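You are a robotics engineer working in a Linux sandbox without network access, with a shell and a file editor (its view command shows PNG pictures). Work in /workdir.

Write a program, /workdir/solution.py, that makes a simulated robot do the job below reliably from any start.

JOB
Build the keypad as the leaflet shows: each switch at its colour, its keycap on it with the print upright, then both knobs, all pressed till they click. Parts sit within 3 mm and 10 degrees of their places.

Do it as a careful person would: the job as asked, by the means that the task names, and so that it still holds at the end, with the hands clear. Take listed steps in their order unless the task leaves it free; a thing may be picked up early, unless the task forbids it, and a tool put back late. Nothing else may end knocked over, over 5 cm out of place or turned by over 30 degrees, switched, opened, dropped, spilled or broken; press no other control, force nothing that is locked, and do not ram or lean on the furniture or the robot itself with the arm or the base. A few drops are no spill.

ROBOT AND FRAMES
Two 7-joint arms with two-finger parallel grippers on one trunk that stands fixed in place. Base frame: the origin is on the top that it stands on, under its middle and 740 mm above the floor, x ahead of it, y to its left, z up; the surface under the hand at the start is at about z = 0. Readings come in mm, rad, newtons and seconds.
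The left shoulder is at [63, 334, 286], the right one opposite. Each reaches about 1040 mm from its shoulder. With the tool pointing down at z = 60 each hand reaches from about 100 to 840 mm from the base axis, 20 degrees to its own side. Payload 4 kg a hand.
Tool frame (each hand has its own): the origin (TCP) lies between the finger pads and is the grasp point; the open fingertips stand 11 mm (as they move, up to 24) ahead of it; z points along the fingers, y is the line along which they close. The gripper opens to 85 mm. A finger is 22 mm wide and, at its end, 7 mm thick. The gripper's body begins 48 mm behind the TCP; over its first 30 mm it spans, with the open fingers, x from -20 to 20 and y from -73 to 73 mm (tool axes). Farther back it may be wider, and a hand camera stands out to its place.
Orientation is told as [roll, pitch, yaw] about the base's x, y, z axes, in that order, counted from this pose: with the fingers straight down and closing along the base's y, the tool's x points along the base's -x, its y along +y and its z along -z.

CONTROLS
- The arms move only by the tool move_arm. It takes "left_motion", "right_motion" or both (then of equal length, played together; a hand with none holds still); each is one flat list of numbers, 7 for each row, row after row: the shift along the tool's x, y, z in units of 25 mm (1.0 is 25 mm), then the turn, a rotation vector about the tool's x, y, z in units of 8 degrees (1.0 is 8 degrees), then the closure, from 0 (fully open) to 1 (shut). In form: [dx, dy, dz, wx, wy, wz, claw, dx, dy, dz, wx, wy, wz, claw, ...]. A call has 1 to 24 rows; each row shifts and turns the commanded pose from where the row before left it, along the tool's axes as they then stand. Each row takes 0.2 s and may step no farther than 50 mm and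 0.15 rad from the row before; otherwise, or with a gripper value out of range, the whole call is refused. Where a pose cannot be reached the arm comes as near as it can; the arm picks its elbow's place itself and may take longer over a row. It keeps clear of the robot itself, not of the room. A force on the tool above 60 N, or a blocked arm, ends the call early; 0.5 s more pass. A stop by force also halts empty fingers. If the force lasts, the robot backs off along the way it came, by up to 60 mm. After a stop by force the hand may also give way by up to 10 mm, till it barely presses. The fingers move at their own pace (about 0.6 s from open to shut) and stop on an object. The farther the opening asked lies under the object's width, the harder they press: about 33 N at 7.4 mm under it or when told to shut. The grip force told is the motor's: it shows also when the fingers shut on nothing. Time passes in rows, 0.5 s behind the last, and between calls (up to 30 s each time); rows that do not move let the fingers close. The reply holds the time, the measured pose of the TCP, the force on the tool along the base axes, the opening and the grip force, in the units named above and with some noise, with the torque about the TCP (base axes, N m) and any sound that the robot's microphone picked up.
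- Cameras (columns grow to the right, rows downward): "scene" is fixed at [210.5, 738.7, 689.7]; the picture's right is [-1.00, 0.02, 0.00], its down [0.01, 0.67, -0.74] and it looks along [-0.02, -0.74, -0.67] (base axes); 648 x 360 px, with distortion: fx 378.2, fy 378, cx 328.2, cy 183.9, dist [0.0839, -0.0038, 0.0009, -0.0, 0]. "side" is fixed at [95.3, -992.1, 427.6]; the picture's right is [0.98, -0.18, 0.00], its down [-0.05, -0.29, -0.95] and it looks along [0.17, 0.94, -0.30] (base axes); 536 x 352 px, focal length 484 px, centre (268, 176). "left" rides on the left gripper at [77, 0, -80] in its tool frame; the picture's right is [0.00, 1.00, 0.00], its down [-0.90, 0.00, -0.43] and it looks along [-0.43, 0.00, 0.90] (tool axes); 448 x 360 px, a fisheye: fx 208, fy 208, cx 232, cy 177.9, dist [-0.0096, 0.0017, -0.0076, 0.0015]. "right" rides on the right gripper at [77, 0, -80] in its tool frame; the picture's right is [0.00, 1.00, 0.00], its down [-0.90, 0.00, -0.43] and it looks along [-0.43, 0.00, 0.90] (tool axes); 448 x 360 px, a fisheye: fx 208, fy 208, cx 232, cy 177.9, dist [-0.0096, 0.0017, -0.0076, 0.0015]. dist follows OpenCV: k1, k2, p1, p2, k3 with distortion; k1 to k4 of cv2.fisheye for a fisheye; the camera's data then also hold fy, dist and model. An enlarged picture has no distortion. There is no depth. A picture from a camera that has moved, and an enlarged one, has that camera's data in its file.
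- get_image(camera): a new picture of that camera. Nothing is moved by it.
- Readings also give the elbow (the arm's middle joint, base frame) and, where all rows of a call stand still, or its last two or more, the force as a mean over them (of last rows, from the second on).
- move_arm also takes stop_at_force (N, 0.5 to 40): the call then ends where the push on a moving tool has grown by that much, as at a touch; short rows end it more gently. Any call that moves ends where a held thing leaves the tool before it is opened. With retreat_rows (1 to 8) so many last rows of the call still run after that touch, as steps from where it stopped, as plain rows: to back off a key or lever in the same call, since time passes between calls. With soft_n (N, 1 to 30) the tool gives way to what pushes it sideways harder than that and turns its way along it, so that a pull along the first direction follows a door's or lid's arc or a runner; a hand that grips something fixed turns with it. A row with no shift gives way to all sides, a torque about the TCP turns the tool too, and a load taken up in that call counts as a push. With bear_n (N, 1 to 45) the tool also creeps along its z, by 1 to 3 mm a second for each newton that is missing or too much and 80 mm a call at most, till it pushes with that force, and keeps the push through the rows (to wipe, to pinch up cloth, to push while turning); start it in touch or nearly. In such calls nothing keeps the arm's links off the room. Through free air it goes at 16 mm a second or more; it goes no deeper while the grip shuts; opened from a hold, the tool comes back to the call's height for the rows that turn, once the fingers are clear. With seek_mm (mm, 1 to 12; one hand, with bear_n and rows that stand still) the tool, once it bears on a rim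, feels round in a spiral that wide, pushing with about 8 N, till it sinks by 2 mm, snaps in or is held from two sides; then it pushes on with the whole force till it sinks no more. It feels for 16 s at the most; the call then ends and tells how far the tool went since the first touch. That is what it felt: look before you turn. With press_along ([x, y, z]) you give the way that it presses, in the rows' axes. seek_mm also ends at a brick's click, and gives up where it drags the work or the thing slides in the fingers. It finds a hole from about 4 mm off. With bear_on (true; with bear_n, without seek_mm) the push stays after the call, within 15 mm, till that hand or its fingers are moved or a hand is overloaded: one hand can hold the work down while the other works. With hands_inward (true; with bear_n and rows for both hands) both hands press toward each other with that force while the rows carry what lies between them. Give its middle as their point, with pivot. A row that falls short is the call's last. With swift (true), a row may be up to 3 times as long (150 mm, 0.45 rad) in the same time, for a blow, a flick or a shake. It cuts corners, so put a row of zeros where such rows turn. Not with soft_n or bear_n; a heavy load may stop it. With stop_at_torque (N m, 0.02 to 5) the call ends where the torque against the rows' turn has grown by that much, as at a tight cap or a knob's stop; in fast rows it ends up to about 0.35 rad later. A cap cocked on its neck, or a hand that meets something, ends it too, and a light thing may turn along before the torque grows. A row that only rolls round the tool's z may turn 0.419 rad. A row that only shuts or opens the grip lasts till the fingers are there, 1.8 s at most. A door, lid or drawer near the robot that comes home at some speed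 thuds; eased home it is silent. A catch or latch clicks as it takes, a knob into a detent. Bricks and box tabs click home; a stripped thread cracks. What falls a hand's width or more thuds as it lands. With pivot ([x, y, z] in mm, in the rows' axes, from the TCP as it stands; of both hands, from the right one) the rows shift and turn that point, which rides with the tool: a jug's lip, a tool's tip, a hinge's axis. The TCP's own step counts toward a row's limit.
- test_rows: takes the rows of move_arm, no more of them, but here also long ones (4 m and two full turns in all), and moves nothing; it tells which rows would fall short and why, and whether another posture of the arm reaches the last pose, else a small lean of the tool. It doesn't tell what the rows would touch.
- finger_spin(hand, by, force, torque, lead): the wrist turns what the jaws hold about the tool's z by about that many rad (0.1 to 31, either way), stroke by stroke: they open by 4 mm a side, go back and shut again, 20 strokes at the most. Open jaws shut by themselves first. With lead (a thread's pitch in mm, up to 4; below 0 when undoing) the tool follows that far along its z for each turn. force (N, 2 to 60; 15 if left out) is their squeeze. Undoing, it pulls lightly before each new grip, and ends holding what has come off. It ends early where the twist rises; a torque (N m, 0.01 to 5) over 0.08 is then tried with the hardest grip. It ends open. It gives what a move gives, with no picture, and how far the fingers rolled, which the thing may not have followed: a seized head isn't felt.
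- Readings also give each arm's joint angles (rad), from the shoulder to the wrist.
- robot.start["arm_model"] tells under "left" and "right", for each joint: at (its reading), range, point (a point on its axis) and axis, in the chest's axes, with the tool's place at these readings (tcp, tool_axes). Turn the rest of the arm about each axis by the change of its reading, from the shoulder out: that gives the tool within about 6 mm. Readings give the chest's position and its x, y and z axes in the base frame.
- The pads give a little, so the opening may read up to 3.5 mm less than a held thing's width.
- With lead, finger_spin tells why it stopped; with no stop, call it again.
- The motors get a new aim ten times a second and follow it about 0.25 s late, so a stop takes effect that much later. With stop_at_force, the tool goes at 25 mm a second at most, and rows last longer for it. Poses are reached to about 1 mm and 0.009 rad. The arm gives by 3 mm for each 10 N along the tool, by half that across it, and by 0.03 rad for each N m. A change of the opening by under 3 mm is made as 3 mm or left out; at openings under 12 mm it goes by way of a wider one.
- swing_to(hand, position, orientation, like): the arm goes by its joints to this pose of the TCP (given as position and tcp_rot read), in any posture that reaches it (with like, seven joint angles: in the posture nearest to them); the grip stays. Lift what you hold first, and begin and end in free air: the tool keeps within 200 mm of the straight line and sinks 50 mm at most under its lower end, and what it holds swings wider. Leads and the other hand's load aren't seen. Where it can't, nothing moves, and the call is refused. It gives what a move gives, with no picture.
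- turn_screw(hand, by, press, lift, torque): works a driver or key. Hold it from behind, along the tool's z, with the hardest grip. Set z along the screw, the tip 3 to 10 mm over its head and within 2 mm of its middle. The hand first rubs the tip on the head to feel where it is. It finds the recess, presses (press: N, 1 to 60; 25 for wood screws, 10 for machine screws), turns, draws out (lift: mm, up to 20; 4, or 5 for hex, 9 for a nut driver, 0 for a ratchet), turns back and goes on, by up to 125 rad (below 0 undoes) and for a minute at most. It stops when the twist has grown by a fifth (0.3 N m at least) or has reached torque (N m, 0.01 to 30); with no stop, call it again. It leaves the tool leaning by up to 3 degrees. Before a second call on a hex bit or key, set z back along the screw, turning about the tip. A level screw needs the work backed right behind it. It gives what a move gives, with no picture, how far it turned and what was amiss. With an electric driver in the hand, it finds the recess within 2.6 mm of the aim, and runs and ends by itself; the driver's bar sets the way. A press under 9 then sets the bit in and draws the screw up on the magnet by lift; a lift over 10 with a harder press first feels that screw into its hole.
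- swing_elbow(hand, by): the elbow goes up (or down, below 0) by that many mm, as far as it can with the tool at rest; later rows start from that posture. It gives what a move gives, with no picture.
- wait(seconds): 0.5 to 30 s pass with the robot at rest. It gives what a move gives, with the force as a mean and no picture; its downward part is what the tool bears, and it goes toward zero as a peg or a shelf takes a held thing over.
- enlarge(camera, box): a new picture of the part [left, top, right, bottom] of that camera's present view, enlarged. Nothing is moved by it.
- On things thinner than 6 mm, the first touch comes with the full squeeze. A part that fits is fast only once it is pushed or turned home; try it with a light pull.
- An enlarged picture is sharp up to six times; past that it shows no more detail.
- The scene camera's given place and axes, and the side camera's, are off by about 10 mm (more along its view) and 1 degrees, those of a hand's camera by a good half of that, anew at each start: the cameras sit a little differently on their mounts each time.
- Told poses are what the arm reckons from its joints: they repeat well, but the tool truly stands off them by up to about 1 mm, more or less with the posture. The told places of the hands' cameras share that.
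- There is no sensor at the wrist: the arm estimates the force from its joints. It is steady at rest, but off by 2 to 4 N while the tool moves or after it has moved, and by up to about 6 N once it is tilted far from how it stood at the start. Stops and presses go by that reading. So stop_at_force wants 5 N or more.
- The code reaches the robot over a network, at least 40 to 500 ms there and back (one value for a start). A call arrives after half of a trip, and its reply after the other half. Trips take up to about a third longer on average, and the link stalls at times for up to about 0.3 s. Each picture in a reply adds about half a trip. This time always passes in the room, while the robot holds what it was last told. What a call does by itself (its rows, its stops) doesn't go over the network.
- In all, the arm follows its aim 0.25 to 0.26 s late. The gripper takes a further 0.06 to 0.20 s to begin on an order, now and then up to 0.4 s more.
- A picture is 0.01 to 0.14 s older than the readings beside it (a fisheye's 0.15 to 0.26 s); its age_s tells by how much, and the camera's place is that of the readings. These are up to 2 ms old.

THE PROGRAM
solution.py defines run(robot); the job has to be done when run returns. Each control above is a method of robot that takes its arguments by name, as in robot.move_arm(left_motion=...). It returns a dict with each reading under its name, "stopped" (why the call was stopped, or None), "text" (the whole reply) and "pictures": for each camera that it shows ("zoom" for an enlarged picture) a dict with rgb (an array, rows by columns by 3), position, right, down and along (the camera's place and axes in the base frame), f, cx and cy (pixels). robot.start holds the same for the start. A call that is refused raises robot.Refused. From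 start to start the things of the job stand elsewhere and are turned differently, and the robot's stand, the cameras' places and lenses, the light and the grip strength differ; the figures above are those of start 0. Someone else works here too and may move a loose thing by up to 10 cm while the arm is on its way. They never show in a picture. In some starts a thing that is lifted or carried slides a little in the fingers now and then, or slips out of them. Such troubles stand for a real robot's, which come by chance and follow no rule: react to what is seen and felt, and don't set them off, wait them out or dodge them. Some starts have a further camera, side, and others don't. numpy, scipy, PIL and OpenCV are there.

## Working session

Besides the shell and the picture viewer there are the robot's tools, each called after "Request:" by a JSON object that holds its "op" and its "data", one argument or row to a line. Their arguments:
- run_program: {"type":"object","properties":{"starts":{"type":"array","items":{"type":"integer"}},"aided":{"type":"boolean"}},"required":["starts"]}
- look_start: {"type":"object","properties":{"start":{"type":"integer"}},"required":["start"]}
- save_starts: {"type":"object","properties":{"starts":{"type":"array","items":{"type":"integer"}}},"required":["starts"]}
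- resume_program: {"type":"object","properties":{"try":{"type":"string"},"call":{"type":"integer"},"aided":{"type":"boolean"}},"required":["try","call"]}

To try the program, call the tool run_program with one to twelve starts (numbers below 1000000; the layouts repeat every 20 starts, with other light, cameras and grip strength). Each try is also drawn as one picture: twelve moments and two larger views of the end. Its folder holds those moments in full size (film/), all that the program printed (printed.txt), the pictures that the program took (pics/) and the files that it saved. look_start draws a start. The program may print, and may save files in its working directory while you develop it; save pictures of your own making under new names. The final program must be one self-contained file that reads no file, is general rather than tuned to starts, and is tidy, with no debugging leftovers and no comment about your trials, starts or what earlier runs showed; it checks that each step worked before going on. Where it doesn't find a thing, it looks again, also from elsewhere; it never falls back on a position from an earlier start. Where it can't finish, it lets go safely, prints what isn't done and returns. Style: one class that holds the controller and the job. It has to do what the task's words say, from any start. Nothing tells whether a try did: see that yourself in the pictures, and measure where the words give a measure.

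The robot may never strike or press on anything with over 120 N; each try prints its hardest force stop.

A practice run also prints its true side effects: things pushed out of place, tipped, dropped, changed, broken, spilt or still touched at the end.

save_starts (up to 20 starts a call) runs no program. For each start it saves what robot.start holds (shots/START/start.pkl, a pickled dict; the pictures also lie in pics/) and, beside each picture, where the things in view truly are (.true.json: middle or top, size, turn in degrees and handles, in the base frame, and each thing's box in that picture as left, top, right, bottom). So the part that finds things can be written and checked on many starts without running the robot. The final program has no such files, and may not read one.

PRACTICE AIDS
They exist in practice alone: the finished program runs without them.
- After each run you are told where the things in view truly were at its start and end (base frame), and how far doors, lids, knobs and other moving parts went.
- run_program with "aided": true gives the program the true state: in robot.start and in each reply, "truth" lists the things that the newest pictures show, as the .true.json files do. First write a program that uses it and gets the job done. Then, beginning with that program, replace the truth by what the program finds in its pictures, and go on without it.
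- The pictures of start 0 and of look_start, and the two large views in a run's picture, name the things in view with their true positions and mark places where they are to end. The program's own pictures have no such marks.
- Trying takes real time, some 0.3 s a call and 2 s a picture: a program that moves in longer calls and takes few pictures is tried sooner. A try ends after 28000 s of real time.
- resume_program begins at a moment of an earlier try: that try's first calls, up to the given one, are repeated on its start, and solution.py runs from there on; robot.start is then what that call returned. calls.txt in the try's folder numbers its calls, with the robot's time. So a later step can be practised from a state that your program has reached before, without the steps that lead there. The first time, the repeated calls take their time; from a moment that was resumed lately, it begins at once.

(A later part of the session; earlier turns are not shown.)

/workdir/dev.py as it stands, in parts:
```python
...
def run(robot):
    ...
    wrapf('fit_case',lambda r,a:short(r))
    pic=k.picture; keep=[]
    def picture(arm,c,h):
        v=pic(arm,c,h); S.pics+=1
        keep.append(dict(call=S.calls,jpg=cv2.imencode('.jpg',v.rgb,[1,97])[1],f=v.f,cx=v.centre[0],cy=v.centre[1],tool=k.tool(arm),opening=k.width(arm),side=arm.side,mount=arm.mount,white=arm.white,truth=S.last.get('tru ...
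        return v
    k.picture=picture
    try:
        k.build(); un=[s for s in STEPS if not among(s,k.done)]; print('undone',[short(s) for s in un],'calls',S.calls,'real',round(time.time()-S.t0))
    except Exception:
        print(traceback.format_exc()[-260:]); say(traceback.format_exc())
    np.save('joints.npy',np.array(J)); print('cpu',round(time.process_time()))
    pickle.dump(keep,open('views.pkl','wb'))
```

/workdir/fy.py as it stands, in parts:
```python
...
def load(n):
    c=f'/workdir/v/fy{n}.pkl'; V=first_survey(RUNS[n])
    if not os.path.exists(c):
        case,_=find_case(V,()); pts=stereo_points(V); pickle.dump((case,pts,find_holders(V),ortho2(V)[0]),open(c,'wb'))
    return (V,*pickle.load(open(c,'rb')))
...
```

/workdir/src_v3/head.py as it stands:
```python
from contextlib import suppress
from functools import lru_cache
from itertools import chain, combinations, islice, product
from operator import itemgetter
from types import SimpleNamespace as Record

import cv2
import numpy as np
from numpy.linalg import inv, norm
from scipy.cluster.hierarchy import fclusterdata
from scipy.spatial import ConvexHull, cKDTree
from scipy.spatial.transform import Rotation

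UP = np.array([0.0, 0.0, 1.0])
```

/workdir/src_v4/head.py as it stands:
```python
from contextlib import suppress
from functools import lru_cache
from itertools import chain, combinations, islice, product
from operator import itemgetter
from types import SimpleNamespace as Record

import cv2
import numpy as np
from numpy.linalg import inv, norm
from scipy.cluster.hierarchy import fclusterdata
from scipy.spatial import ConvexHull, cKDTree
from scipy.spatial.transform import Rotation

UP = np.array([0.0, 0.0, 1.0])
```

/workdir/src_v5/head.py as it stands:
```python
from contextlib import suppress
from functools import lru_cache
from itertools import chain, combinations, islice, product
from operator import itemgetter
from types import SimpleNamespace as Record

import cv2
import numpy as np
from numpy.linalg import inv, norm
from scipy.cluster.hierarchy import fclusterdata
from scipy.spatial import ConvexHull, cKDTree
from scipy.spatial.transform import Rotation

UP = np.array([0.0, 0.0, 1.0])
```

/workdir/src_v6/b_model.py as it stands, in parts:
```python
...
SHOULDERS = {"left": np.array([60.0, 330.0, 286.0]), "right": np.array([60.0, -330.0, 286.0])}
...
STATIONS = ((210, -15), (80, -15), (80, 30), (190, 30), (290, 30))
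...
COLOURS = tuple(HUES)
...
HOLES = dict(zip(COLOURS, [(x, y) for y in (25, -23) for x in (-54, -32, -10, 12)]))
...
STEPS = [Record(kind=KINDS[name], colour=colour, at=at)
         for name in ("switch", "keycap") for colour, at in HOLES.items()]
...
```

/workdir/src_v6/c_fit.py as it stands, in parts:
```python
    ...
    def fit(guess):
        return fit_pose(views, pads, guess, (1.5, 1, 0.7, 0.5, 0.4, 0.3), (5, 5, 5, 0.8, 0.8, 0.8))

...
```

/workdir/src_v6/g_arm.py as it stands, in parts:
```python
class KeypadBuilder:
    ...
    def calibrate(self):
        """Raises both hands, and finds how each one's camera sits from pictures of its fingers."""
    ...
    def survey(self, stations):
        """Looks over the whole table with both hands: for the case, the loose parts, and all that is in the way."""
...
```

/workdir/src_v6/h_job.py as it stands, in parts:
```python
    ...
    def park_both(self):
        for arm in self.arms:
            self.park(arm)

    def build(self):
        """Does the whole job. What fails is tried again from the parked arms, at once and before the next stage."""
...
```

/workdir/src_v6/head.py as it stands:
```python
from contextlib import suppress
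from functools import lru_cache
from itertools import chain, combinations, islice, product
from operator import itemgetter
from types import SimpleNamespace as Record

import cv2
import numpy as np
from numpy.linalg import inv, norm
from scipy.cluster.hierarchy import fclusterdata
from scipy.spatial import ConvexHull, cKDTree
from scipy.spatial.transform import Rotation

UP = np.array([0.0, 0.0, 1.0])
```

View /workdir/v/s.png

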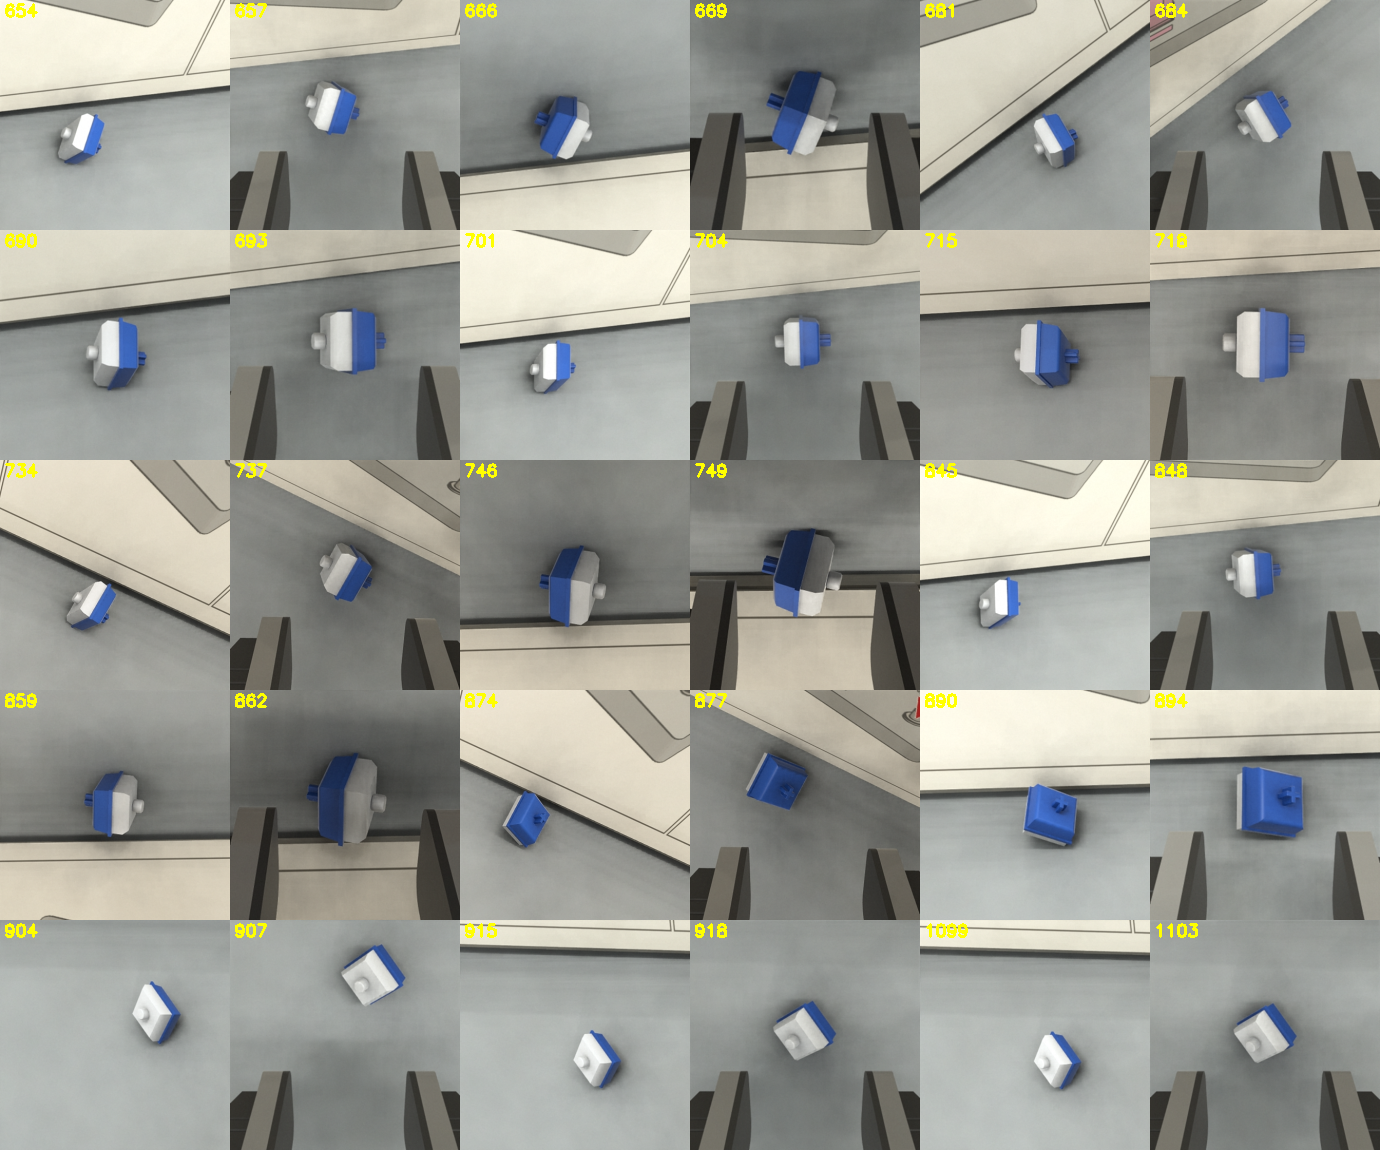

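```bash
cd /workdir && ls; ls shots | head -30; sed -n 500,520p runs/029_start56/calls.txt | tr '\n' ';'; cat dev2.py | head -40; cat mk.sh
```

```text
__pycache__
a1.py
a2.py
a3.py
a4.py
a5.py
a6.py
a7.py
a8.py
base.py
dev.py
dev2.py
dev3.py
dv.py
ed.py
el.py
el2.py
em.py
exp1.py
exp2.py
exp3.py
exp4.py
exp5.py
exp6.py
exp7.py
exp_common.py
final.py
final_v6.py
fl.py
fx.py
fy.py
fz.py
g3.py
g4.py
g_.py
geo1.py
geo2.py
kb.py
kc.py
kd.py
ke.py
lay.py
ll.py
mk.sh
mont.py
off.py
pics
pl.py
pl2.py
pl3.py
pl4.py
ps.py
runs
rv.py
shots
sk.py
sk2.py
sl.py
sm.py
solution.py
src
src_v1
src_v2
src_v3
src_v4
src_v5
src_v6
start0
sw.py
t1.py
t2.py
t3.py
t5.py
tl.py
tr.py
tr2.py
tr3.py
tr4.py
tr5.py
tr6.py
truth.py
v
vis.py
0
1
10
11
12
13
14
15
16
17
18
19
2
3
4
5
6
7
8
9
500 642.1 s enlarge;501 643.7 s move_arm;502 644.0 s test_rows;503 645.4 s move_arm;504 646.6 s move_arm;505 648.0 s move_arm;506 649.5 s move_arm;507 649.8 s test_rows;508 653.4 s move_arm;509 657.0 s move_arm;510 658.6 s move_arm;511 659.0 s enlarge;512 659.4 s test_rows;513 661.0 s move_arm;514 661.2 s enlarge;515 661.7 s test_rows;516 664.7 s move_arm;517 666.1 s move_arm;518 666.4 s enlarge;519 666.9 s enlarge;520 667.3 s enlarge;import pickle,time,functools,traceback,os
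def p6(T): return np.r_[T[:3,3],np.degrees(Rotation.from_matrix(T[:3,:3]).as_rotvec())].round(1)
def run(robot):
    np.set_printoptions(suppress=True,linewidth=200,precision=1)
    log=open('log.txt','w',buffering=1); S=Record(calls=0,depth=0,pics=0,last=robot.start,t0=time.time())
    def say(*a): print('%4d'%S.calls,' '*S.depth,*a,file=log)
    q0={h:robot.start[h+'_joint angles'] for h in SHOULDERS}; J=[]
    class R:
        Refused=robot.Refused; start=robot.start
        def __getattr__(s,n):
            def f(**a):
                S.calls+=1
                try: r=getattr(robot,n)(**a)
                except robot.Refused as e: say('REFUSED',n,e); raise
                if n=='test_rows':
                    if 'short' in r['text']: say('~',r['text'][:150])
                    return r
                S.last=r
                if n in('swing_to','swing_elbow'): h=a['hand']; say('SW',n,h,np.round(q0[h],2),'->',np.round(r[h+'_joint angles'],2),r[h+'_elbow'],r['stopped'])
                for h in q0: q0[h]=r.get(h+'_joint angles',q0[h])
                if n=='move_arm': h='left' if 'left_motion' in a else 'right'; J.append((S.calls,h=='left',*r[h+'_position'],*r[h+'_elbow'],*q0[h]))
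                if n=='move_arm':
                    h='left' if 'left_motion' in a else 'right'
                    ex=[l[:130] for l in r['text'].split('\n') if not l.startswith(('left_','right_','chest','time','truth','left j','right j','head pan','stops so far'))]
                    hp=[l for l in ex if l.startswith('hardest press')]; ex=[l for l in ex if l not in hp]
                    if hp and hp[0]!=getattr(S,'hp',None): S.hp=hp[0]; say('HARD',h,hp[0],r[h+'_position'],r[h+'_elbow'])
                    if ex or 'stop_at_force' in a: say('>',h,r[h+'_position'],'F',r[h+'_force'],'w',r[h+'_grip_width'],a.get('stop_at_force',''),[e[:22] if 'as much as' in e or 'changed by' in e else e for e in ex])
                return r
            return f
    def short(x):
        if isinstance(x,np.ndarray): return str(p6(x)) if x.shape==(4,4) else str(x.round(1)) if x.size<7 else '[..]'
        if isinstance(x,Record):
            d=vars(x)
            if 'side' in d: return x.side
            if 'at' in d: return f'{x.colour}-{x.kind.name}'
            if 'belief' in d: return f"{x.colour}@{x.place.round()}"+(f" {x.kind.name} T{angle(x.frame[:3,2],UP):.0f}" if x.frame is not None else '')
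            if 'hold' in d: return f"PLAN {x.arm.side} {x.part.colour} lean{angle(x.hold.tool[:3,2],-UP):.0f} yaw{heading(x.hold.tool[:3,0]):.0f} open{x.hold.opening} cost{x.hold.cost:.1f} held{p6(x.held)} spin{x.spin} goal{x.goal[:3,3].round()} gl{angle(x.goal[:3,2],-UP):.0f} T{angle((x.goal@x.held)[:3,2],UP):.0f}"
            if 'name' in d: return x.name
            return 'rec'
        if isinstance(x,(tuple,list)): return '('+' '.join(map(short,x[:4]))+')'
#!/bin/bash
cd /workdir; for f in src/*.py "$@"; do :; done
python - "$@" <<'P'
import sys,glob
fs=['src/head.py']+sorted(f for f in glob.glob('src/*.py') if 'head' not in f)+sys.argv[1:]
out=''
for f in fs:
    t=open(f).read().strip('\n')
    out+=('' if not out else '\n\n' if t.startswith('    ') else '\n\n\n')+t
open('solution.py','w').write(out+'\n')
P
```

```bash
cd /workdir && python - <<'E'
s=open('dev.py').read()
s=s.replace("    class R:\n        Refused=robot.Refused; start=robot.start\n","""    st0=pickle.load(open('/workdir/shots/16/start.pkl','rb')); st=dict(robot.start); st.setdefault('arm_model',st0['arm_model'])
    st['pictures']={h:{**st0['pictures'][h],**st.get('pictures',{}).get(h,{})} for h in SHOULDERS}
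    class R:
        Refused=robot.Refused; start=st
""")
s=s.replace("        k.build(); un=","""        k.seated=tuple(('switch',HOLES[c]) for c in COLOURS[:5]); k.calibrate(); k.survey(STATIONS)
        pickle.dump((k.fixtures,k.walls,k.holders,k.clutter,k.case),open('world.pkl','wb'))
        k.fit(STEPS[5]); k.park_both(); un=""")
s=s.replace("if ex or 'stop_at_force' in a:","if ex or 'stop_at_force' in a or abs(r[h+'_grip_width']-getattr(S,'w',0))>1.5:")
s=s.replace("                return r\n            return f","                if n=='move_arm': S.w=r[h+'_grip_width']\n                return r\n            return f")
open('dev4.py','w').write(s)
E
./mk.sh dev4.py; python -c "
import pickle
d=pickle.load(open('/workdir/shots/16/start.pkl','rb')); print(d.keys())"
```

```text
dict_keys(['stopped', 'text', 'time_s', 'left_position', 'left_tcp_rot', 'left_force', 'left_wrist_torque', 'left_grip_width', 'left_grip_force', 'left_joint angles', 'left_elbow', 'right_position', 'right_tcp_rot', 'right_force', 'right_wrist_torque', 'right_grip_width', 'right_grip_force', 'right_joint angles', 'right_elbow', 'chest position', 'chest axes', 'pictures', 'arm_model'])
```

Request:
{"op": "resume_program", "data": {
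  "try": "029_start56",
  "call": 517
}}

```text
start 56: the program ran to its end; ended at 1643 s after 671 calls; force stops 0; side effects: none; picture: runs/031_start56/film.png
truly, at the start (base frame, mm): keypad case middle [272.0, 175.0, 18.0], turned 41.0 degrees; red key switch middle [372.0, 389.0, 9.0], turned 10.0 degrees; red keycap middle [397.0, -66.0, 5.0], turned -114.0 degrees; orange key switch middle [135.0, 324.0, 9.0], turned 83.0 degrees; orange keycap middle [226.0, -18.0, 5.0], turned -4.0 degrees; yellow key switch middle [389.0, 316.0, 8.0], turned -177.0 degrees; yellow keycap middle [337.0, 36.0, 11.0], turned -84.0 degrees; green key switch middle [119.0, 422.0, 9.0], turned 123.0 degrees; green keycap middle [285.0, -192.0, 5.0], turned 148.0 degrees; teal key switch middle [199.0, 339.0, 9.0], turned 103.0 degrees; teal keycap middle [153.0, 171.0, 5.0], turned 156.0 degrees; blue key switch middle [317.0, 347.0, 13.0], turned 82.0 degrees; blue keycap middle [210.0, -202.0, 5.0], turned 51.0 degrees; purple key switch middle [293.0, 392.0, 18.0], turned -90.0 degrees; purple keycap middle [275.0, -109.0, 11.0], turned -170.0 degrees; pink key switch middle [354.0, 447.0, 13.0], turned -138.0 degrees
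truly, at the end (base frame, mm): keypad case middle [272.0, 174.0, 18.0], turned 42.0 degrees; red key switch middle [215.0, 157.0, 23.0], turned 132.0 degrees; red keycap middle [397.0, -66.0, 5.0], turned -114.0 degrees; orange key switch middle [232.0, 171.0, 23.0], turned 42.0 degrees; orange keycap middle [226.0, -18.0, 5.0], turned -4.0 degrees; yellow key switch middle [248.0, 186.0, 23.0], turned 42.0 degrees; yellow keycap middle [337.0, 36.0, 11.0], turned -84.0 degrees; green key switch middle [264.0, 201.0, 23.0], turned 42.0 degrees; green keycap middle [285.0, -192.0, 5.0], turned 148.0 degrees; teal key switch middle [247.0, 121.0, 23.0], turned 132.0 degrees; teal keycap middle [153.0, 171.0, 5.0], turned 156.0 degrees; blue key switch middle [499.0, 159.0, 8.0], turned -82.0 degrees; blue keycap middle [210.0, -202.0, 5.0], turned 51.0 degrees; purple key switch middle [293.0, 392.0, 18.0], turned -90.0 degrees; purple keycap middle [275.0, -109.0, 11.0], turned -170.0 degrees; pink key switch middle [354.0, 447.0, 13.0], turned -138.0 degrees
undone ['red-switch', 'orange-switch', 'yellow-switch', 'green-switch', 'teal-switch', 'blue-switch', 'purple-switch', 'pink-switch', 'red-keycap', 'orange-keycap', 'yellow-keycap', 'green-keycap', 'teal-keycap', 'blue-keycap', 'purple-keycap', 'pink-keycap', 'black-knob', 'black-knob'] calls 671 real 862
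cpu 248
```

```bash
cd /workdir && grep -v "SW\|fit_case" runs/031_start56/log.txt | cut -c1-215 | head -120
```

```text
   1  > right [330.1, -440.0, 369.8] F [0.6, -0.1, -0.3] w 85.2  []
  15  . find_mount (array([-4.6, -4.5,  9.7,  0.3,  0.3, -0.8]), 0.82)
  25  . find_mount (array([-0.5,  0.1, -5.4,  0.2, -0.5,  0.1]), 0.81)
  27  survey ((210 -15) (80 -15) (80 30) (190 30))
 107  = survey -> True
 107  fit blue-switch
 111   > left [484.8, 290.4, 412.6] F [-1.3, -0.7, -0.5] w 29.5  []
 117   . identify (switch [483.2 159.8   9.5 103.  -15.9 -12.5] 0.80)
 117   = inspect blue@[481. 152.   7.] switch T104 -> True
 123   = choose blue@[481. 152.   7.] switch T104 blue-switch -> PLAN right blue lean15 yaw177 open26 cost4.6 held[  -6.     8.8   26.3   15.7 -119.3  119.3] spinNone goal[325. 108.  36.] gl0 T90
 123   take PLAN right blue lean15 yaw177 open26 cost4.6 held[  -6.     8.8   26.3   15.7 -119.3  119.3] spinNone goal[325. 108.  36.] gl0 T90
 124    > right [329.8, -440.3, 370.8] F [0.0, -0.2, 0.5] w 25.7  []
 134    > right [468.2, 151.3, 31.8] F [0.4, 0.1, 0.2] w 25.7 7 []
 134    = feel right [468.3 151.5  31.7   3.  165.3  -0.6] -> 0.28
 135    > right [468.2, 151.7, 32.5] F [0.7, 0.7, 2.2] w 11.5  []
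 136    > right [468.8, 151.2, 31.9] F [0.4, 1.7, -0.5] w 26.4  []
 137   = take -> False
 138   > right [461.4, 151.9, 55.6] F [1.8, 0.5, 0.0] w 30.5  []
 148   . identify (switch [480.6 158.1  10.3 103.5  -1.3  -0.9] 0.81)
 148   = inspect blue@[480. 150.   8.] switch T104 -> True
 150   = choose blue@[480. 150.   8.] switch T104 blue-switch -> PLAN right blue lean30 yaw-1 open30 cost1.6 held[ -0.   -8.8  26.3 -87.8 -23.5 -23.5] spinNone goal[330. 105.  37.] gl0 T90
 150   take PLAN right blue lean30 yaw-1 open30 cost1.6 held[ -0.   -8.8  26.3 -87.8 -23.5 -23.5] spinNone goal[330. 105.  37.] gl0 T90
 160    > right [467.5, 149.8, 30.3] F [2.3, 1.3, -0.4] w 30.5 7 []
 160    = feel right [467.5 149.7  30.8 173.6  -2.3  46.6] -> 0.48
 161    > right [467.7, 150.1, 30.8] F [1.8, 1.8, 0.2] w 11.3  []
 162    > right [467.6, 150.0, 29.9] F [2.4, 0.7, -0.2] w 30.5  []
 163   = take -> False
 171   . identify (switch [481.5 158.8   7.8  89.8  -0.7  -0.4] 0.83)
 171   = inspect blue@[481. 150.   8.] switch T90 -> True
 178   = choose blue@[481. 150.   8.] switch T90 blue-switch -> PLAN left blue lean30 yaw-1 open26 cost4.6 held[  6.   -8.8  26.3 -87.8 -23.4 -23.4] spinNone goal[372. 115.  37.] gl0 T90
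 178   take PLAN left blue lean30 yaw-1 open26 cost4.6 held[  6.   -8.8  26.3 -87.8 -23.4 -23.4] spinNone goal[372. 115.  37.] gl0 T90
 179    > left [330.7, 440.1, 370.9] F [-0.8, 0.6, -1.2] w 25.7  []
 188    > left [463.4, 150.4, 27.6] F [-0.9, 0.5, -0.8] w 25.7 7 []
 188    = feel left [463.2 151.   27.7 173.5  -0.5  45.9] -> 0.61
 189    > left [463.5, 150.4, 27.8] F [-1.0, 0.3, -0.6] w 11.5  []
 190    > left [463.5, 150.4, 27.8] F [-1.0, 0.4, -1.0] w 26.4  []
 191   = take -> False
 197   > left [330.2, 440.7, 370.2] F [-1.0, -0.2, -0.4] w 30.5  []
 204   . identify (switch [481.7 157.5  10.2  78.1  80.  -61. ] 0.79)
 204   = inspect blue@[482. 149.   8.] switch T104 -> True
 206   = choose blue@[482. 149.   8.] switch T104 blue-switch -> PLAN left blue lean30 yaw-178 open27 cost4.6 held[ -6.    8.8  26.3  80.9 -46.9  46.9] spinNone goal[213. -95.  37.] gl0 T90
 206   take PLAN left blue lean30 yaw-178 open27 cost4.6 held[ -6.    8.8  26.3  80.9 -46.9  46.9] spinNone goal[213. -95.  37.] gl0 T90
 207    > left [467.5, 135.7, 64.6] F [-2.0, -0.5, -0.3] w 27.1  []
 217    > left [463.9, 148.2, 27.6] F [-2.6, 0.8, 0.1] w 27.1 7 []
 217    = feel left [463.5 148.5  27.8  -2.2 150.4   1.1] -> 0.47
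 218    > left [464.0, 148.1, 27.9] F [-2.4, 0.7, 0.2] w 11.5  []
 219    > left [463.9, 148.1, 27.9] F [-2.5, 0.6, -0.1] w 27.1  []
 220   = take -> False
 221   > left [451.1, 147.9, 49.6] F [-0.7, -1.6, -1.1] w 30.5  []
 229   . identify (switch [483.  157.9   7.8  90.3  -0.9  -0.8] 0.81)
 229   = inspect blue@[483. 149.   8.] switch T90 -> True
 231   = choose blue@[483. 149.   8.] switch T90 blue-switch -> PLAN left blue lean60 yaw14 open27 cost4.6 held[ -6.   -8.8  26.3 -81.  -46.6 -46.6] spinNone goal[213. -95.  37.] gl0 T90
 231   take PLAN left blue lean60 yaw14 open27 cost4.6 held[ -6.   -8.8  26.3 -81.  -46.6 -46.6] spinNone goal[213. -95.  37.] gl0 T90
 232    > left [467.4, 134.4, 64.5] F [-1.6, 0.6, 0.7] w 27.1  []
 233    ~ left hand would fall short: row 3 (row 3: the arm would meet the robot's body; short by 17.0 mm and 0.14 rad; another posture of the arm reaches the l
 234    ~ left hand would fall short: row 3, 4, 5, 6 (row 3: joint 7 at its end (1 is at the shoulder); short by 18.0 mm and 0.122 rad; another posture of the a
 235    ~ left hand would fall short: row 4, 5, 6 (row 4: joint 7 at its end (1 is at the shoulder); short by 83.0 mm and 0.0 rad; another posture of the arm re
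 241    > left [463.4, 144.5, 26.0] F [-2.1, -0.9, -0.7] w 27.1 7 []
 241    = feel left [ 463.7  144.2   26.2 -149.   -18.9  -85.7] -> 0.51
 242    > left [463.3, 144.4, 26.4] F [-2.4, -0.5, 0.2] w 12.0  []
 243    > left [463.3, 144.5, 26.2] F [-2.3, -0.9, -0.7] w 27.1  []
 244   = take -> False
 244   survey ((210 -15) (80 -15) (80 30) (190 30))
 295    > right [249.7, -210.1, 381.5] F [-0.9, -0.9, -0.1] w 30.0  []
 334   = survey -> True
 341   . identify (switch [483.1 156.7   9.3  73.8  82.6 -57.8] 0.80)
 341   = inspect blue@[484. 148.   7.] switch T104 -> True
 343   = choose blue@[484. 148.   7.] switch T104 blue-switch -> PLAN right blue lean30 yaw7 open27 cost4.6 held[  6.   -8.8  26.3 -52.5 -90.6 -90.6] spinNone goal[324. 105.  37.] gl0 T90
 343   take PLAN right blue lean30 yaw7 open27 cost4.6 held[  6.   -8.8  26.3 -52.5 -90.6 -90.6] spinNone goal[324. 105.  37.] gl0 T90
 344    > right [464.4, 143.9, 67.7] F [1.0, 0.2, 0.0] w 27.1  []
 352    > right [466.8, 146.0, 27.4] F [1.5, 1.0, 0.2] w 27.1 7 []
 352    = feel right [ 466.5  146.    27.4 -171.8  -10.3  -46. ] -> 0.34
 353    > right [466.7, 146.5, 28.2] F [2.1, 1.7, 2.2] w 11.5  []
 354    > right [467.0, 146.3, 27.1] F [1.3, 0.7, 0.5] w 27.1  []
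 355   = take -> False
 356   > right [453.8, 144.4, 48.9] F [1.5, 0.5, 0.5] w 30.5  []
 362   . identify (switch [485.4 155.3  10.   75.9  81.9 -59.3] 0.80)
 362   = inspect blue@[486. 147.   8.] switch T104 -> True
 364   = choose blue@[486. 147.   8.] switch T104 blue-switch -> PLAN right blue lean60 yaw4 open27 cost4.6 held[  -6.    -8.8   26.3  -29.5 -110.5 -110.5] spinNone goal[336. 105.  37.] gl0 T90
 364   take PLAN right blue lean60 yaw4 open27 cost4.6 held[  -6.    -8.8   26.3  -29.5 -110.5 -110.5] spinNone goal[336. 105.  37.] gl0 T90
 365    > right [464.2, 147.9, 63.4] F [1.6, 0.5, -0.6] w 27.1  []
 374    > right [466.4, 145.6, 25.8] F [2.4, 1.2, 1.2] w 27.1 7 []
 374    = feel right [ 466.2  145.6   26.  -154.4   -5.5  -89.7] -> 0.32
 375    > right [466.2, 145.6, 25.6] F [2.3, 1.8, 0.7] w 11.5  []
 376    > right [466.2, 145.6, 25.6] F [2.4, 1.7, 0.7] w 27.1  []
 377   = take -> False
 378   > right [444.9, 143.9, 38.3] F [3.1, 2.0, 1.2] w 30.5  []
 386   . identify (switch [487.7 153.2  10.2  78.2  80.7 -60.9] 0.80)
 386   = inspect blue@[488. 145.   8.] switch T104 -> True
 386   = choose blue@[488. 145.   8.] switch T104 blue-switch -> None
 388   = choose blue@[488. 145.   8.] switch T104 blue-switch -> PLAN right blue lean0 yaw-178 open30 cost1.6 held[  0.    8.8  26.3  69.3 -69.2  69.2] spinNone goal[330. 105.  34.] gl0 T90
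 388   take PLAN right blue lean0 yaw-178 open30 cost1.6 held[  0.    8.8  26.3  69.3 -69.2  69.2] spinNone goal[330. 105.  34.] gl0 T90
 398    > right [488.4, 145.2, 34.6] F [0.8, -1.1, 0.7] w 30.5 7 []
 398    = feel right [ 488.3  144.9   34.3    2.3 -179.7    0.8] -> 0.47
 399    > right [488.4, 145.1, 35.4] F [1.9, -0.9, 1.8] w 11.3  []
 400    > right [488.4, 145.1, 34.2] F [1.1, -1.0, 0.0] w 30.0  []
 401   = take -> False
 410   . identify (switch [488.5 152.8  10.1 103.4   1.2   1. ] 0.81)
 410   = inspect blue@[489. 144.   8.] switch T103 -> True
 410   = choose blue@[489. 144.   8.] switch T103 blue-switch -> None
 415   = choose blue@[489. 144.   8.] switch T103 blue-switch -> PLAN left blue lean0 yaw-179 open30 cost1.6 held[   0.     8.8   26.3    0.   127.3 -127.3] spinNone goal[405.  60.  34.] gl0 T90
 415   take PLAN left blue lean0 yaw-179 open30 cost1.6 held[   0.     8.8   26.3    0.   127.3 -127.3] spinNone goal[405.  60.  34.] gl0 T90
 426    > left [489.0, 143.8, 34.2] F [-0.2, -0.1, 0.6] w 30.5 7 []
 426    = feel left [ 488.7  144.7   34.4    1.3 -179.6   -0.9] -> 0.96
 427    > left [489.2, 144.2, 34.3] F [0.0, 0.3, -0.4] w 11.3  []
 428    > left [489.2, 144.2, 34.3] F [0.0, 0.1, -0.4] w 30.5  []
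 429   = take -> False
 438   . identify (switch [489.6 153.6   7.9  89.7   1.    0.9] 0.82)
 438   = inspect blue@[490. 145.   8.] switch T90 -> True
 438   = choose blue@[490. 145.   8.] switch T90 blue-switch -> None
 444   = choose blue@[490. 145.   8.] switch T90 blue-switch -> PLAN right blue lean60 yaw31 open29 cost1.6 held[  0.   -8.8  26.3 -80.9 -46.8 -46.8] spinNone goal[330. 105.  37.] gl0 T90
 444   take PLAN right blue lean60 yaw31 open29 cost1.6 held[  0.   -8.8  26.3 -80.9 -46.8 -46.8] spinNone goal[330. 105.  37.] gl0 T90
 455    > right [470.6, 132.8, 21.6] F [3.0, 1.1, 1.7] w 30.0 7 []
 455    = feel right [ 470.3  132.4   21.  -138.6  -38.4  -80. ] -> 0.83
 456    > right [470.6, 132.7, 21.3] F [2.9, 1.2, 2.0] w 0.0  []
 457    > right [470.5, 132.8, 21.5] F [2.8, 1.2, 2.0] w 28.8  []
 458   = take -> False
 473   . identify (switch [495.1 168.6   9.9  78.8  79.7 -61.9] 0.80)
 473   = inspect blue@[495. 160.   8.] switch T104 -> True
 473   = choose blue@[495. 160.   8.] switch T104 blue-switch -> None
```

```bash
cd /workdir && python - <<'E'
import cv2,glob,numpy as np
ims=[]
for r,idx in (('029_start56',(8,9)),('030_start56',(0,11)),('031_start56',(0,11))):
    fs=sorted(glob.glob(f'runs/{r}/film/*'))
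    row=[]
    for i in idx:
        im=cv2.imread(fs[i]); cv2.putText(im,r+' '+fs[i].split('/')[-1],(4,16),0,0.55,(0,255,255),2); row.append(im)
    ims.append(np.hstack(row))
cv2.imwrite('v/s.png',np.vstack(ims))
E
grep -v "SW\|fit_case" runs/031_start56/log.txt | cut -c1-215 | sed -n 121,200p
```

```text
 475   = choose blue@[495. 160.   8.] switch T104 blue-switch -> PLAN right blue lean30 yaw1 open27 cost4.6 held[  6.   -8.8  26.3 -52.3 -90.8 -90.8] spinNone goal[324. 105.  37.] gl0 T90
 475   take PLAN right blue lean30 yaw1 open27 cost4.6 held[  6.   -8.8  26.3 -52.3 -90.8 -90.8] spinNone goal[324. 105.  37.] gl0 T90
 476    > right [469.7, 144.5, 64.2] F [1.8, 0.6, 0.6] w 25.9  []
 484    > right [476.7, 159.4, 28.1] F [1.5, 1.1, 0.1] w 25.9 7 []
 484    = feel right [ 476.6  159.6   27.6 -173.6   -1.6  -46.7] -> 0.57
 485    > right [476.6, 159.5, 28.3] F [1.4, 1.1, 0.2] w 11.5  []
 486    > right [476.6, 159.5, 28.2] F [1.4, 1.1, -0.2] w 27.1  []
 487   = take -> False
 487   survey ((210 -15) (80 -15) (80 30) (190 30))
 493    > left [249.6, 209.3, 382.2] F [-0.8, -0.1, 0.6] w 30.5  []
 537    > right [249.5, -210.2, 380.5] F [0.1, -1.7, -0.3] w 27.1  []
 575   = survey -> True
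 576   > right [483.9, -290.0, 411.3] F [1.7, 1.1, 0.5] w 30.5  []
 583   . identify (switch [494.9 167.7   9.8 103.6   3.2   2.4] 0.86)
 583   = inspect blue@[495. 159.   8.] switch T104 -> True
 583   = choose blue@[495. 159.   8.] switch T104 blue-switch -> None
 588   = choose blue@[495. 159.   8.] switch T104 blue-switch -> PLAN left blue lean30 yaw3 open27 cost4.6 held[  6.   -8.8  26.3 -87.7 -23.6 -23.6] spinNone goal[372. 115.  37.] gl0 T90
 588   take PLAN left blue lean30 yaw3 open27 cost4.6 held[  6.   -8.8  26.3 -87.7 -23.6 -23.6] spinNone goal[372. 115.  37.] gl0 T90
 589    > left [330.6, 439.2, 371.4] F [0.1, 0.0, 0.3] w 27.1  []
 598    > left [477.3, 159.0, 27.1] F [-2.8, -1.2, -0.5] w 27.1 7 []
 598    = feel left [ 477.1  158.6   27.4 -172.6   -5.8  -46.5] -> 0.55
 599    > left [477.2, 158.6, 27.6] F [-2.8, -2.1, -0.2] w 11.5  []
 600    > left [477.2, 158.7, 27.4] F [-2.4, -1.4, -1.4] w 27.1  []
 601   = take -> False
 608   > left [329.2, 440.4, 370.7] F [-1.5, -0.8, -1.6] w 30.5  []
 615   . identify (switch [494.9 169.5   8.   66.5  72.8 -64.6] 0.89)
 615   = inspect blue@[496. 161.   8.] switch T92 -> True
 615   = choose blue@[496. 161.   8.] switch T92 blue-switch -> None
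 617   = choose blue@[496. 161.   8.] switch T92 blue-switch -> PLAN left blue lean30 yaw-175 open26 cost4.6 held[ -6.    8.8  26.3  80.9 -46.8  46.8] spinNone goal[213. -95.  37.] gl0 T90
 617   take PLAN left blue lean30 yaw-175 open26 cost4.6 held[ -6.    8.8  26.3  80.9 -46.8  46.8] spinNone goal[213. -95.  37.] gl0 T90
 618    > left [468.1, 132.0, 53.7] F [-1.4, -1.8, -1.6] w 26.4  []
 628    > left [477.3, 159.9, 27.5] F [-1.6, -1.1, -1.1] w 26.4 7 []
 628    = feel left [477.3 158.9  27.6  -6.8 150.2   2. ] -> 0.96
 629    > left [477.3, 159.7, 27.8] F [-1.8, -0.8, -0.8] w 11.5  []
 630    > left [477.2, 159.8, 27.7] F [-1.8, -1.0, -1.0] w 26.4  []
 631   = take -> False
 632   > left [465.1, 157.8, 49.0] F [-0.8, -0.3, -1.8] w 30.5  []
 639   . identify (switch [494.5 168.8   8.4  73.4  82.8 -57.7] 0.82)
 639   = inspect blue@[496. 160.   6.] switch T104 -> True
 639   = choose blue@[496. 160.   6.] switch T104 blue-switch -> None
 641   = choose blue@[496. 160.   6.] switch T104 blue-switch -> PLAN left blue lean60 yaw7 open27 cost4.6 held[  -6.    -8.8   26.3  -29.6 -110.4 -110.4] spinNone goal[213. -95.  37.] gl0 T90
 641   take PLAN left blue lean60 yaw7 open27 cost4.6 held[  -6.    -8.8   26.3  -29.6 -110.4 -110.4] spinNone goal[213. -95.  37.] gl0 T90
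 642    > left [495.6, 160.8, 137.8] F [-1.3, -0.1, -0.4] w 27.1  []
 649    > left [476.8, 157.8, 25.5] F [-1.4, -1.6, -1.4] w 27.1 7 []
 649    = feel left [ 476.4  157.7   26.  -152.1   -9.   -88. ] -> 0.64
 650    > left [476.9, 157.6, 26.1] F [-1.7, -1.2, 1.0] w 11.5  []
 651    > left [476.9, 157.6, 25.9] F [-1.5, -2.2, -1.2] w 27.1  []
 652   = take -> False
 661   > left [330.2, 440.9, 370.7] F [-0.9, -0.5, 0.2] w 30.5  []
 668   . identify (switch [496.7 168.2   9.5  72.7  84.2 -57.2] 0.81)
 668   = inspect blue@[498. 160.   7.] switch T104 -> True
 668   = choose blue@[498. 160.   7.] switch T104 blue-switch -> None
 668   = choose blue@[498. 160.   7.] switch T104 blue-switch -> None
 668  = fit -> False
```

View /workdir/v/s.png

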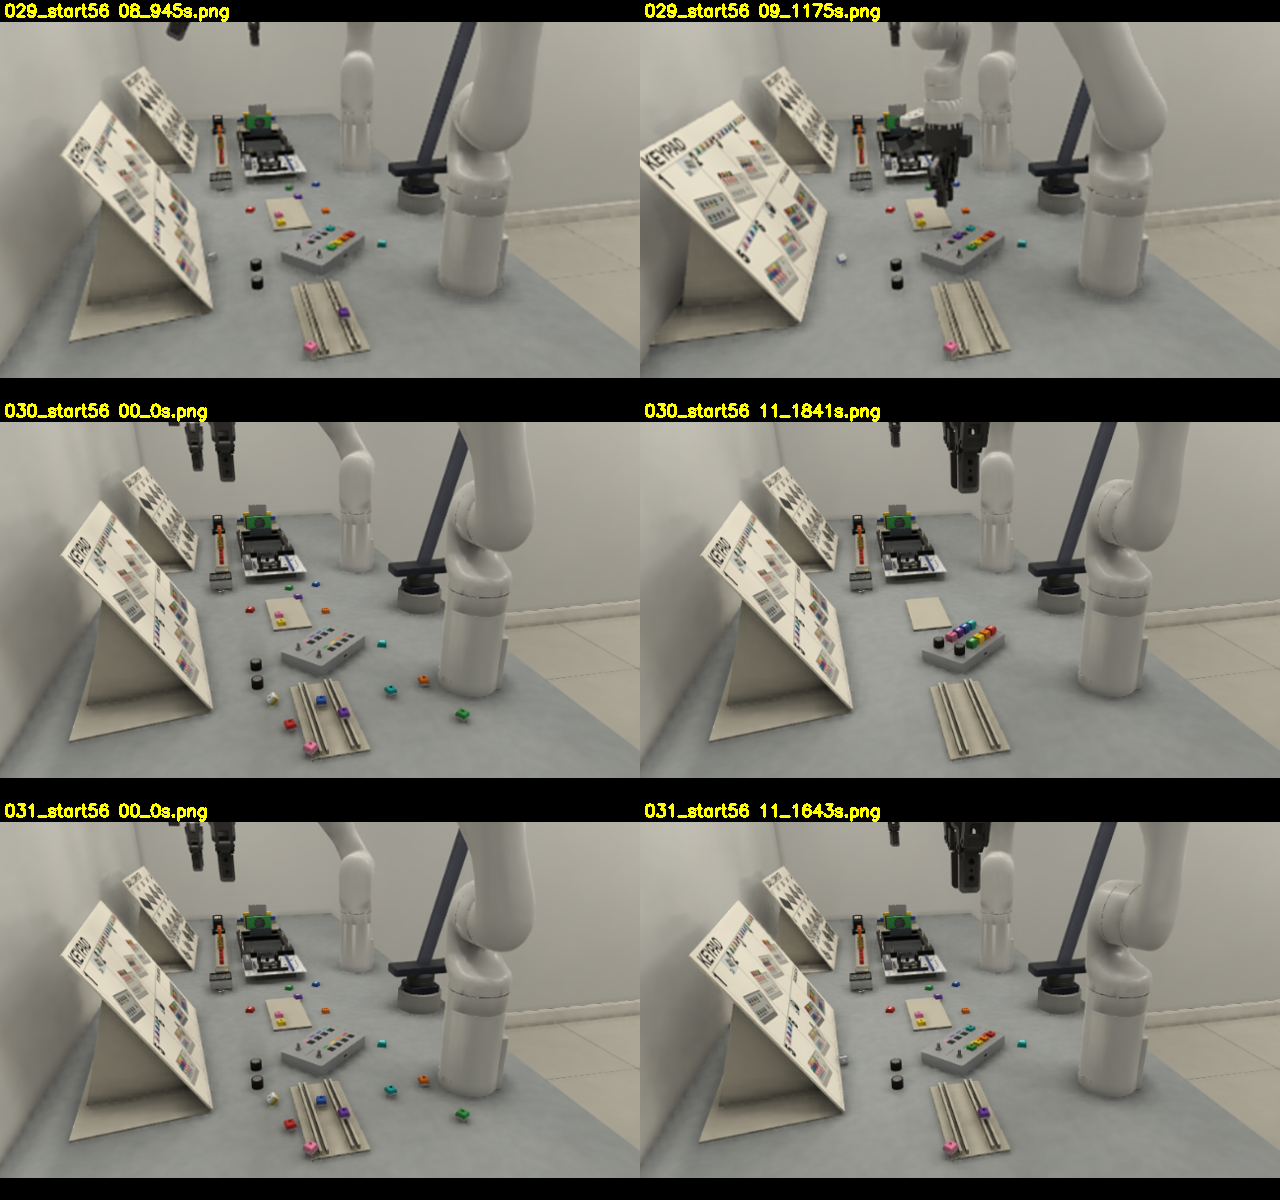

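```bash
cd /workdir && python - <<'E'
import cv2,glob,numpy as np
res=[]
for d in sorted(glob.glob('runs/*')):
    fs=sorted(glob.glob(d+'/film/*'))
    if len(fs)<2: continue
    a,b=[cv2.GaussianBlur(cv2.imread(f),(0,0),1.5).astype(float) for f in (fs[0],fs[-1])]
    df=(abs(a-b).max(2)>30)[70:,:170]
    res.append((df.sum(),d))
print(len(res)); print(sorted(res)[::-1][:12])
E
```

```text
101
[(np.int64(25517), 'runs/011_start4'), (np.int64(20245), 'runs/029_start56'), (np.int64(19639), 'runs/029_start60'), (np.int64(17352), 'runs/024_start40'), (np.int64(17124), 'runs/026_start43'), (np.int64(14213), 'runs/027_start62'), (np.int64(12804), 'runs/016_start20'), (np.int64(10744), 'runs/016_start22'), (np.int64(10231), 'runs/017_start23'), (np.int64(7791), 'runs/021_start38'), (np.int64(7141), 'runs/027_start53'), (np.int64(6935), 'runs/020_start34')]
```

```bash
cd /workdir && python - <<'E'
import cv2,glob,numpy as np
ims=[]
for r in ('011_start4','029_start60','024_start40','026_start43','027_start62','016_start20','016_start22','017_start23'):
    fs=sorted(glob.glob(f'runs/{r}/film/*'))
    row=[]
    for i in (0,-1):
        im=cv2.resize(cv2.imread(fs[i]),(360,200),interpolation=cv2.INTER_AREA); cv2.putText(im,r+' '+fs[i].split('/')[-1],(4,16),0,0.5,(0,255,255),1); row.append(im)
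    ims.append(np.hstack(row))
cv2.imwrite('v/s.png',np.vstack([np.hstack(ims[i:i+2]) for i in range(0,8,2)]))
E
```

```text
(no output)
```

View /workdir/v/s.png

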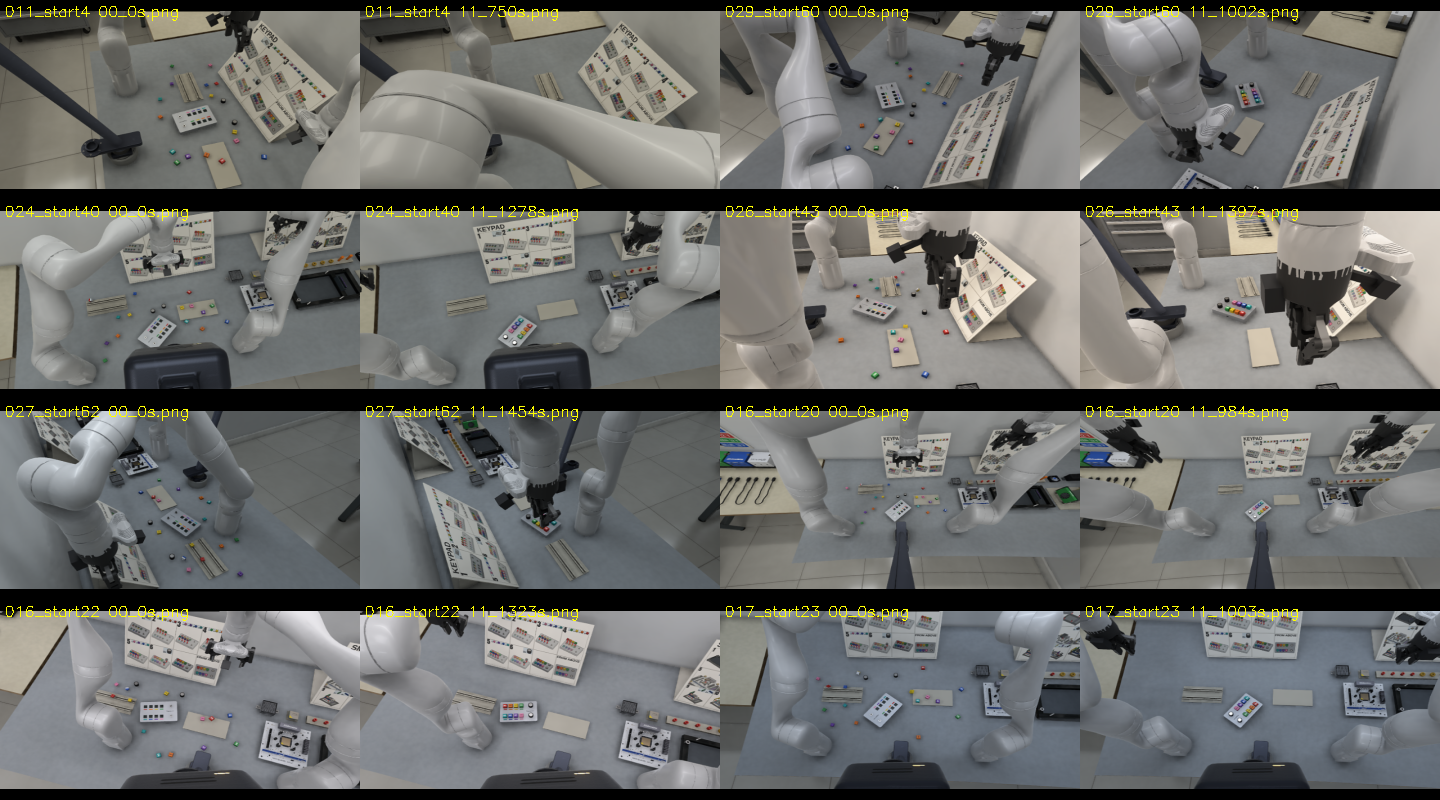

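```bash
cd /workdir && cat > solution.py <<'E'
import cv2
def run(robot):
    s=robot.start
    print({k:v for k,v in s.items() if k in('stopped','left_position','left_tcp_rot','left_force','left_grip_width','right_position','right_tcp_rot','right_force','right_grip_width','left_elbow','right_elbow')}, [l for l in s['text'].split('\n') if 'heard' in l or 'hardest' in l])
    for c in ('scene','side'):
        cv2.imwrite(c+'_now.png',robot.get_image(camera=c)['pictures'][c]['rgb'][:,:,::-1])
E
```

```text
(no output)
```

Request:
{"op": "resume_program", "data": {
  "try": "029_start56",
  "call": 839
}}

```text
start 56: the program ran to its end; ended at 1091 s after 2 calls; force stops 0; side effects: none; picture: runs/032_start56/film.png
truly, at the start (base frame, mm): keypad case middle [272.0, 175.0, 18.0], turned 41.0 degrees; red key switch middle [372.0, 389.0, 9.0], turned 10.0 degrees; red keycap middle [397.0, -66.0, 5.0], turned -114.0 degrees; orange key switch middle [135.0, 324.0, 9.0], turned 83.0 degrees; orange keycap middle [226.0, -18.0, 5.0], turned -4.0 degrees; yellow key switch middle [389.0, 316.0, 8.0], turned -177.0 degrees; yellow keycap middle [337.0, 36.0, 11.0], turned -84.0 degrees; green key switch middle [119.0, 422.0, 9.0], turned 123.0 degrees; green keycap middle [285.0, -192.0, 5.0], turned 148.0 degrees; teal key switch middle [199.0, 339.0, 9.0], turned 103.0 degrees; teal keycap middle [153.0, 171.0, 5.0], turned 156.0 degrees; blue key switch middle [317.0, 347.0, 13.0], turned 82.0 degrees; blue keycap middle [210.0, -202.0, 5.0], turned 51.0 degrees; purple key switch middle [293.0, 392.0, 18.0], turned -90.0 degrees; purple keycap middle [275.0, -109.0, 11.0], turned -170.0 degrees; pink key switch middle [354.0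, 447.0, 13.0], turned -138.0 degrees
truly, at the end (base frame, mm): keypad case middle [272.0, 174.0, 18.0], turned 42.0 degrees; red key switch middle [215.0, 157.0, 23.0], turned 132.0 degrees; red keycap middle [397.0, -66.0, 5.0], turned -114.0 degrees; orange key switch middle [232.0, 171.0, 23.0], turned 42.0 degrees; orange keycap middle [226.0, -18.0, 5.0], turned -4.0 degrees; yellow key switch middle [248.0, 186.0, 23.0], turned 42.0 degrees; yellow keycap middle [337.0, 36.0, 11.0], turned -84.0 degrees; green key switch middle [264.0, 201.0, 23.0], turned 42.0 degrees; green keycap middle [285.0, -192.0, 5.0], turned 148.0 degrees; teal key switch middle [247.0, 121.0, 23.0], turned 132.0 degrees; teal keycap middle [153.0, 171.0, 5.0], turned 156.0 degrees; blue key switch middle [502.0, 154.0, 8.0], turned -54.0 degrees; blue keycap middle [210.0, -202.0, 5.0], turned 51.0 degrees; purple key switch middle [293.0, 392.0, 18.0], turned -90.0 degrees; purple keycap middle [275.0, -109.0, 11.0], turned -170.0 degrees; pink key switch middle [354.0, 447.0, 13.0], turned -138.0 degrees
{'stopped': None, 'left_position': [329.6, 439.1, 370.9], 'left_tcp_rot': [-0.004, 0.002, -3.142], 'left_force': [-0.4, -0.1, -0.3], 'left_grip_width': 30.0, 'left_elbow': [36.0, 328.1, 706.0], 'right_position': [464.4, 160.8, 26.8], 'right_tcp_rot': [0.003, 0.783, -3.063], 'right_force': [1.5, 1.3, 0.5], 'right_grip_width': 0.0, 'right_elbow': [168.0, 5.0, 516.0]} []
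```

```bash
cd /workdir && python - <<'E'
import cv2,numpy as np
a=cv2.imread('runs/032_start56/scene_now.png'); b=cv2.imread('runs/032_start56/side_now.png')
b=cv2.resize(b,(548,360))
cv2.imwrite('v/s.png',np.hstack([a,b]))
E
```

```text
(no output)
```

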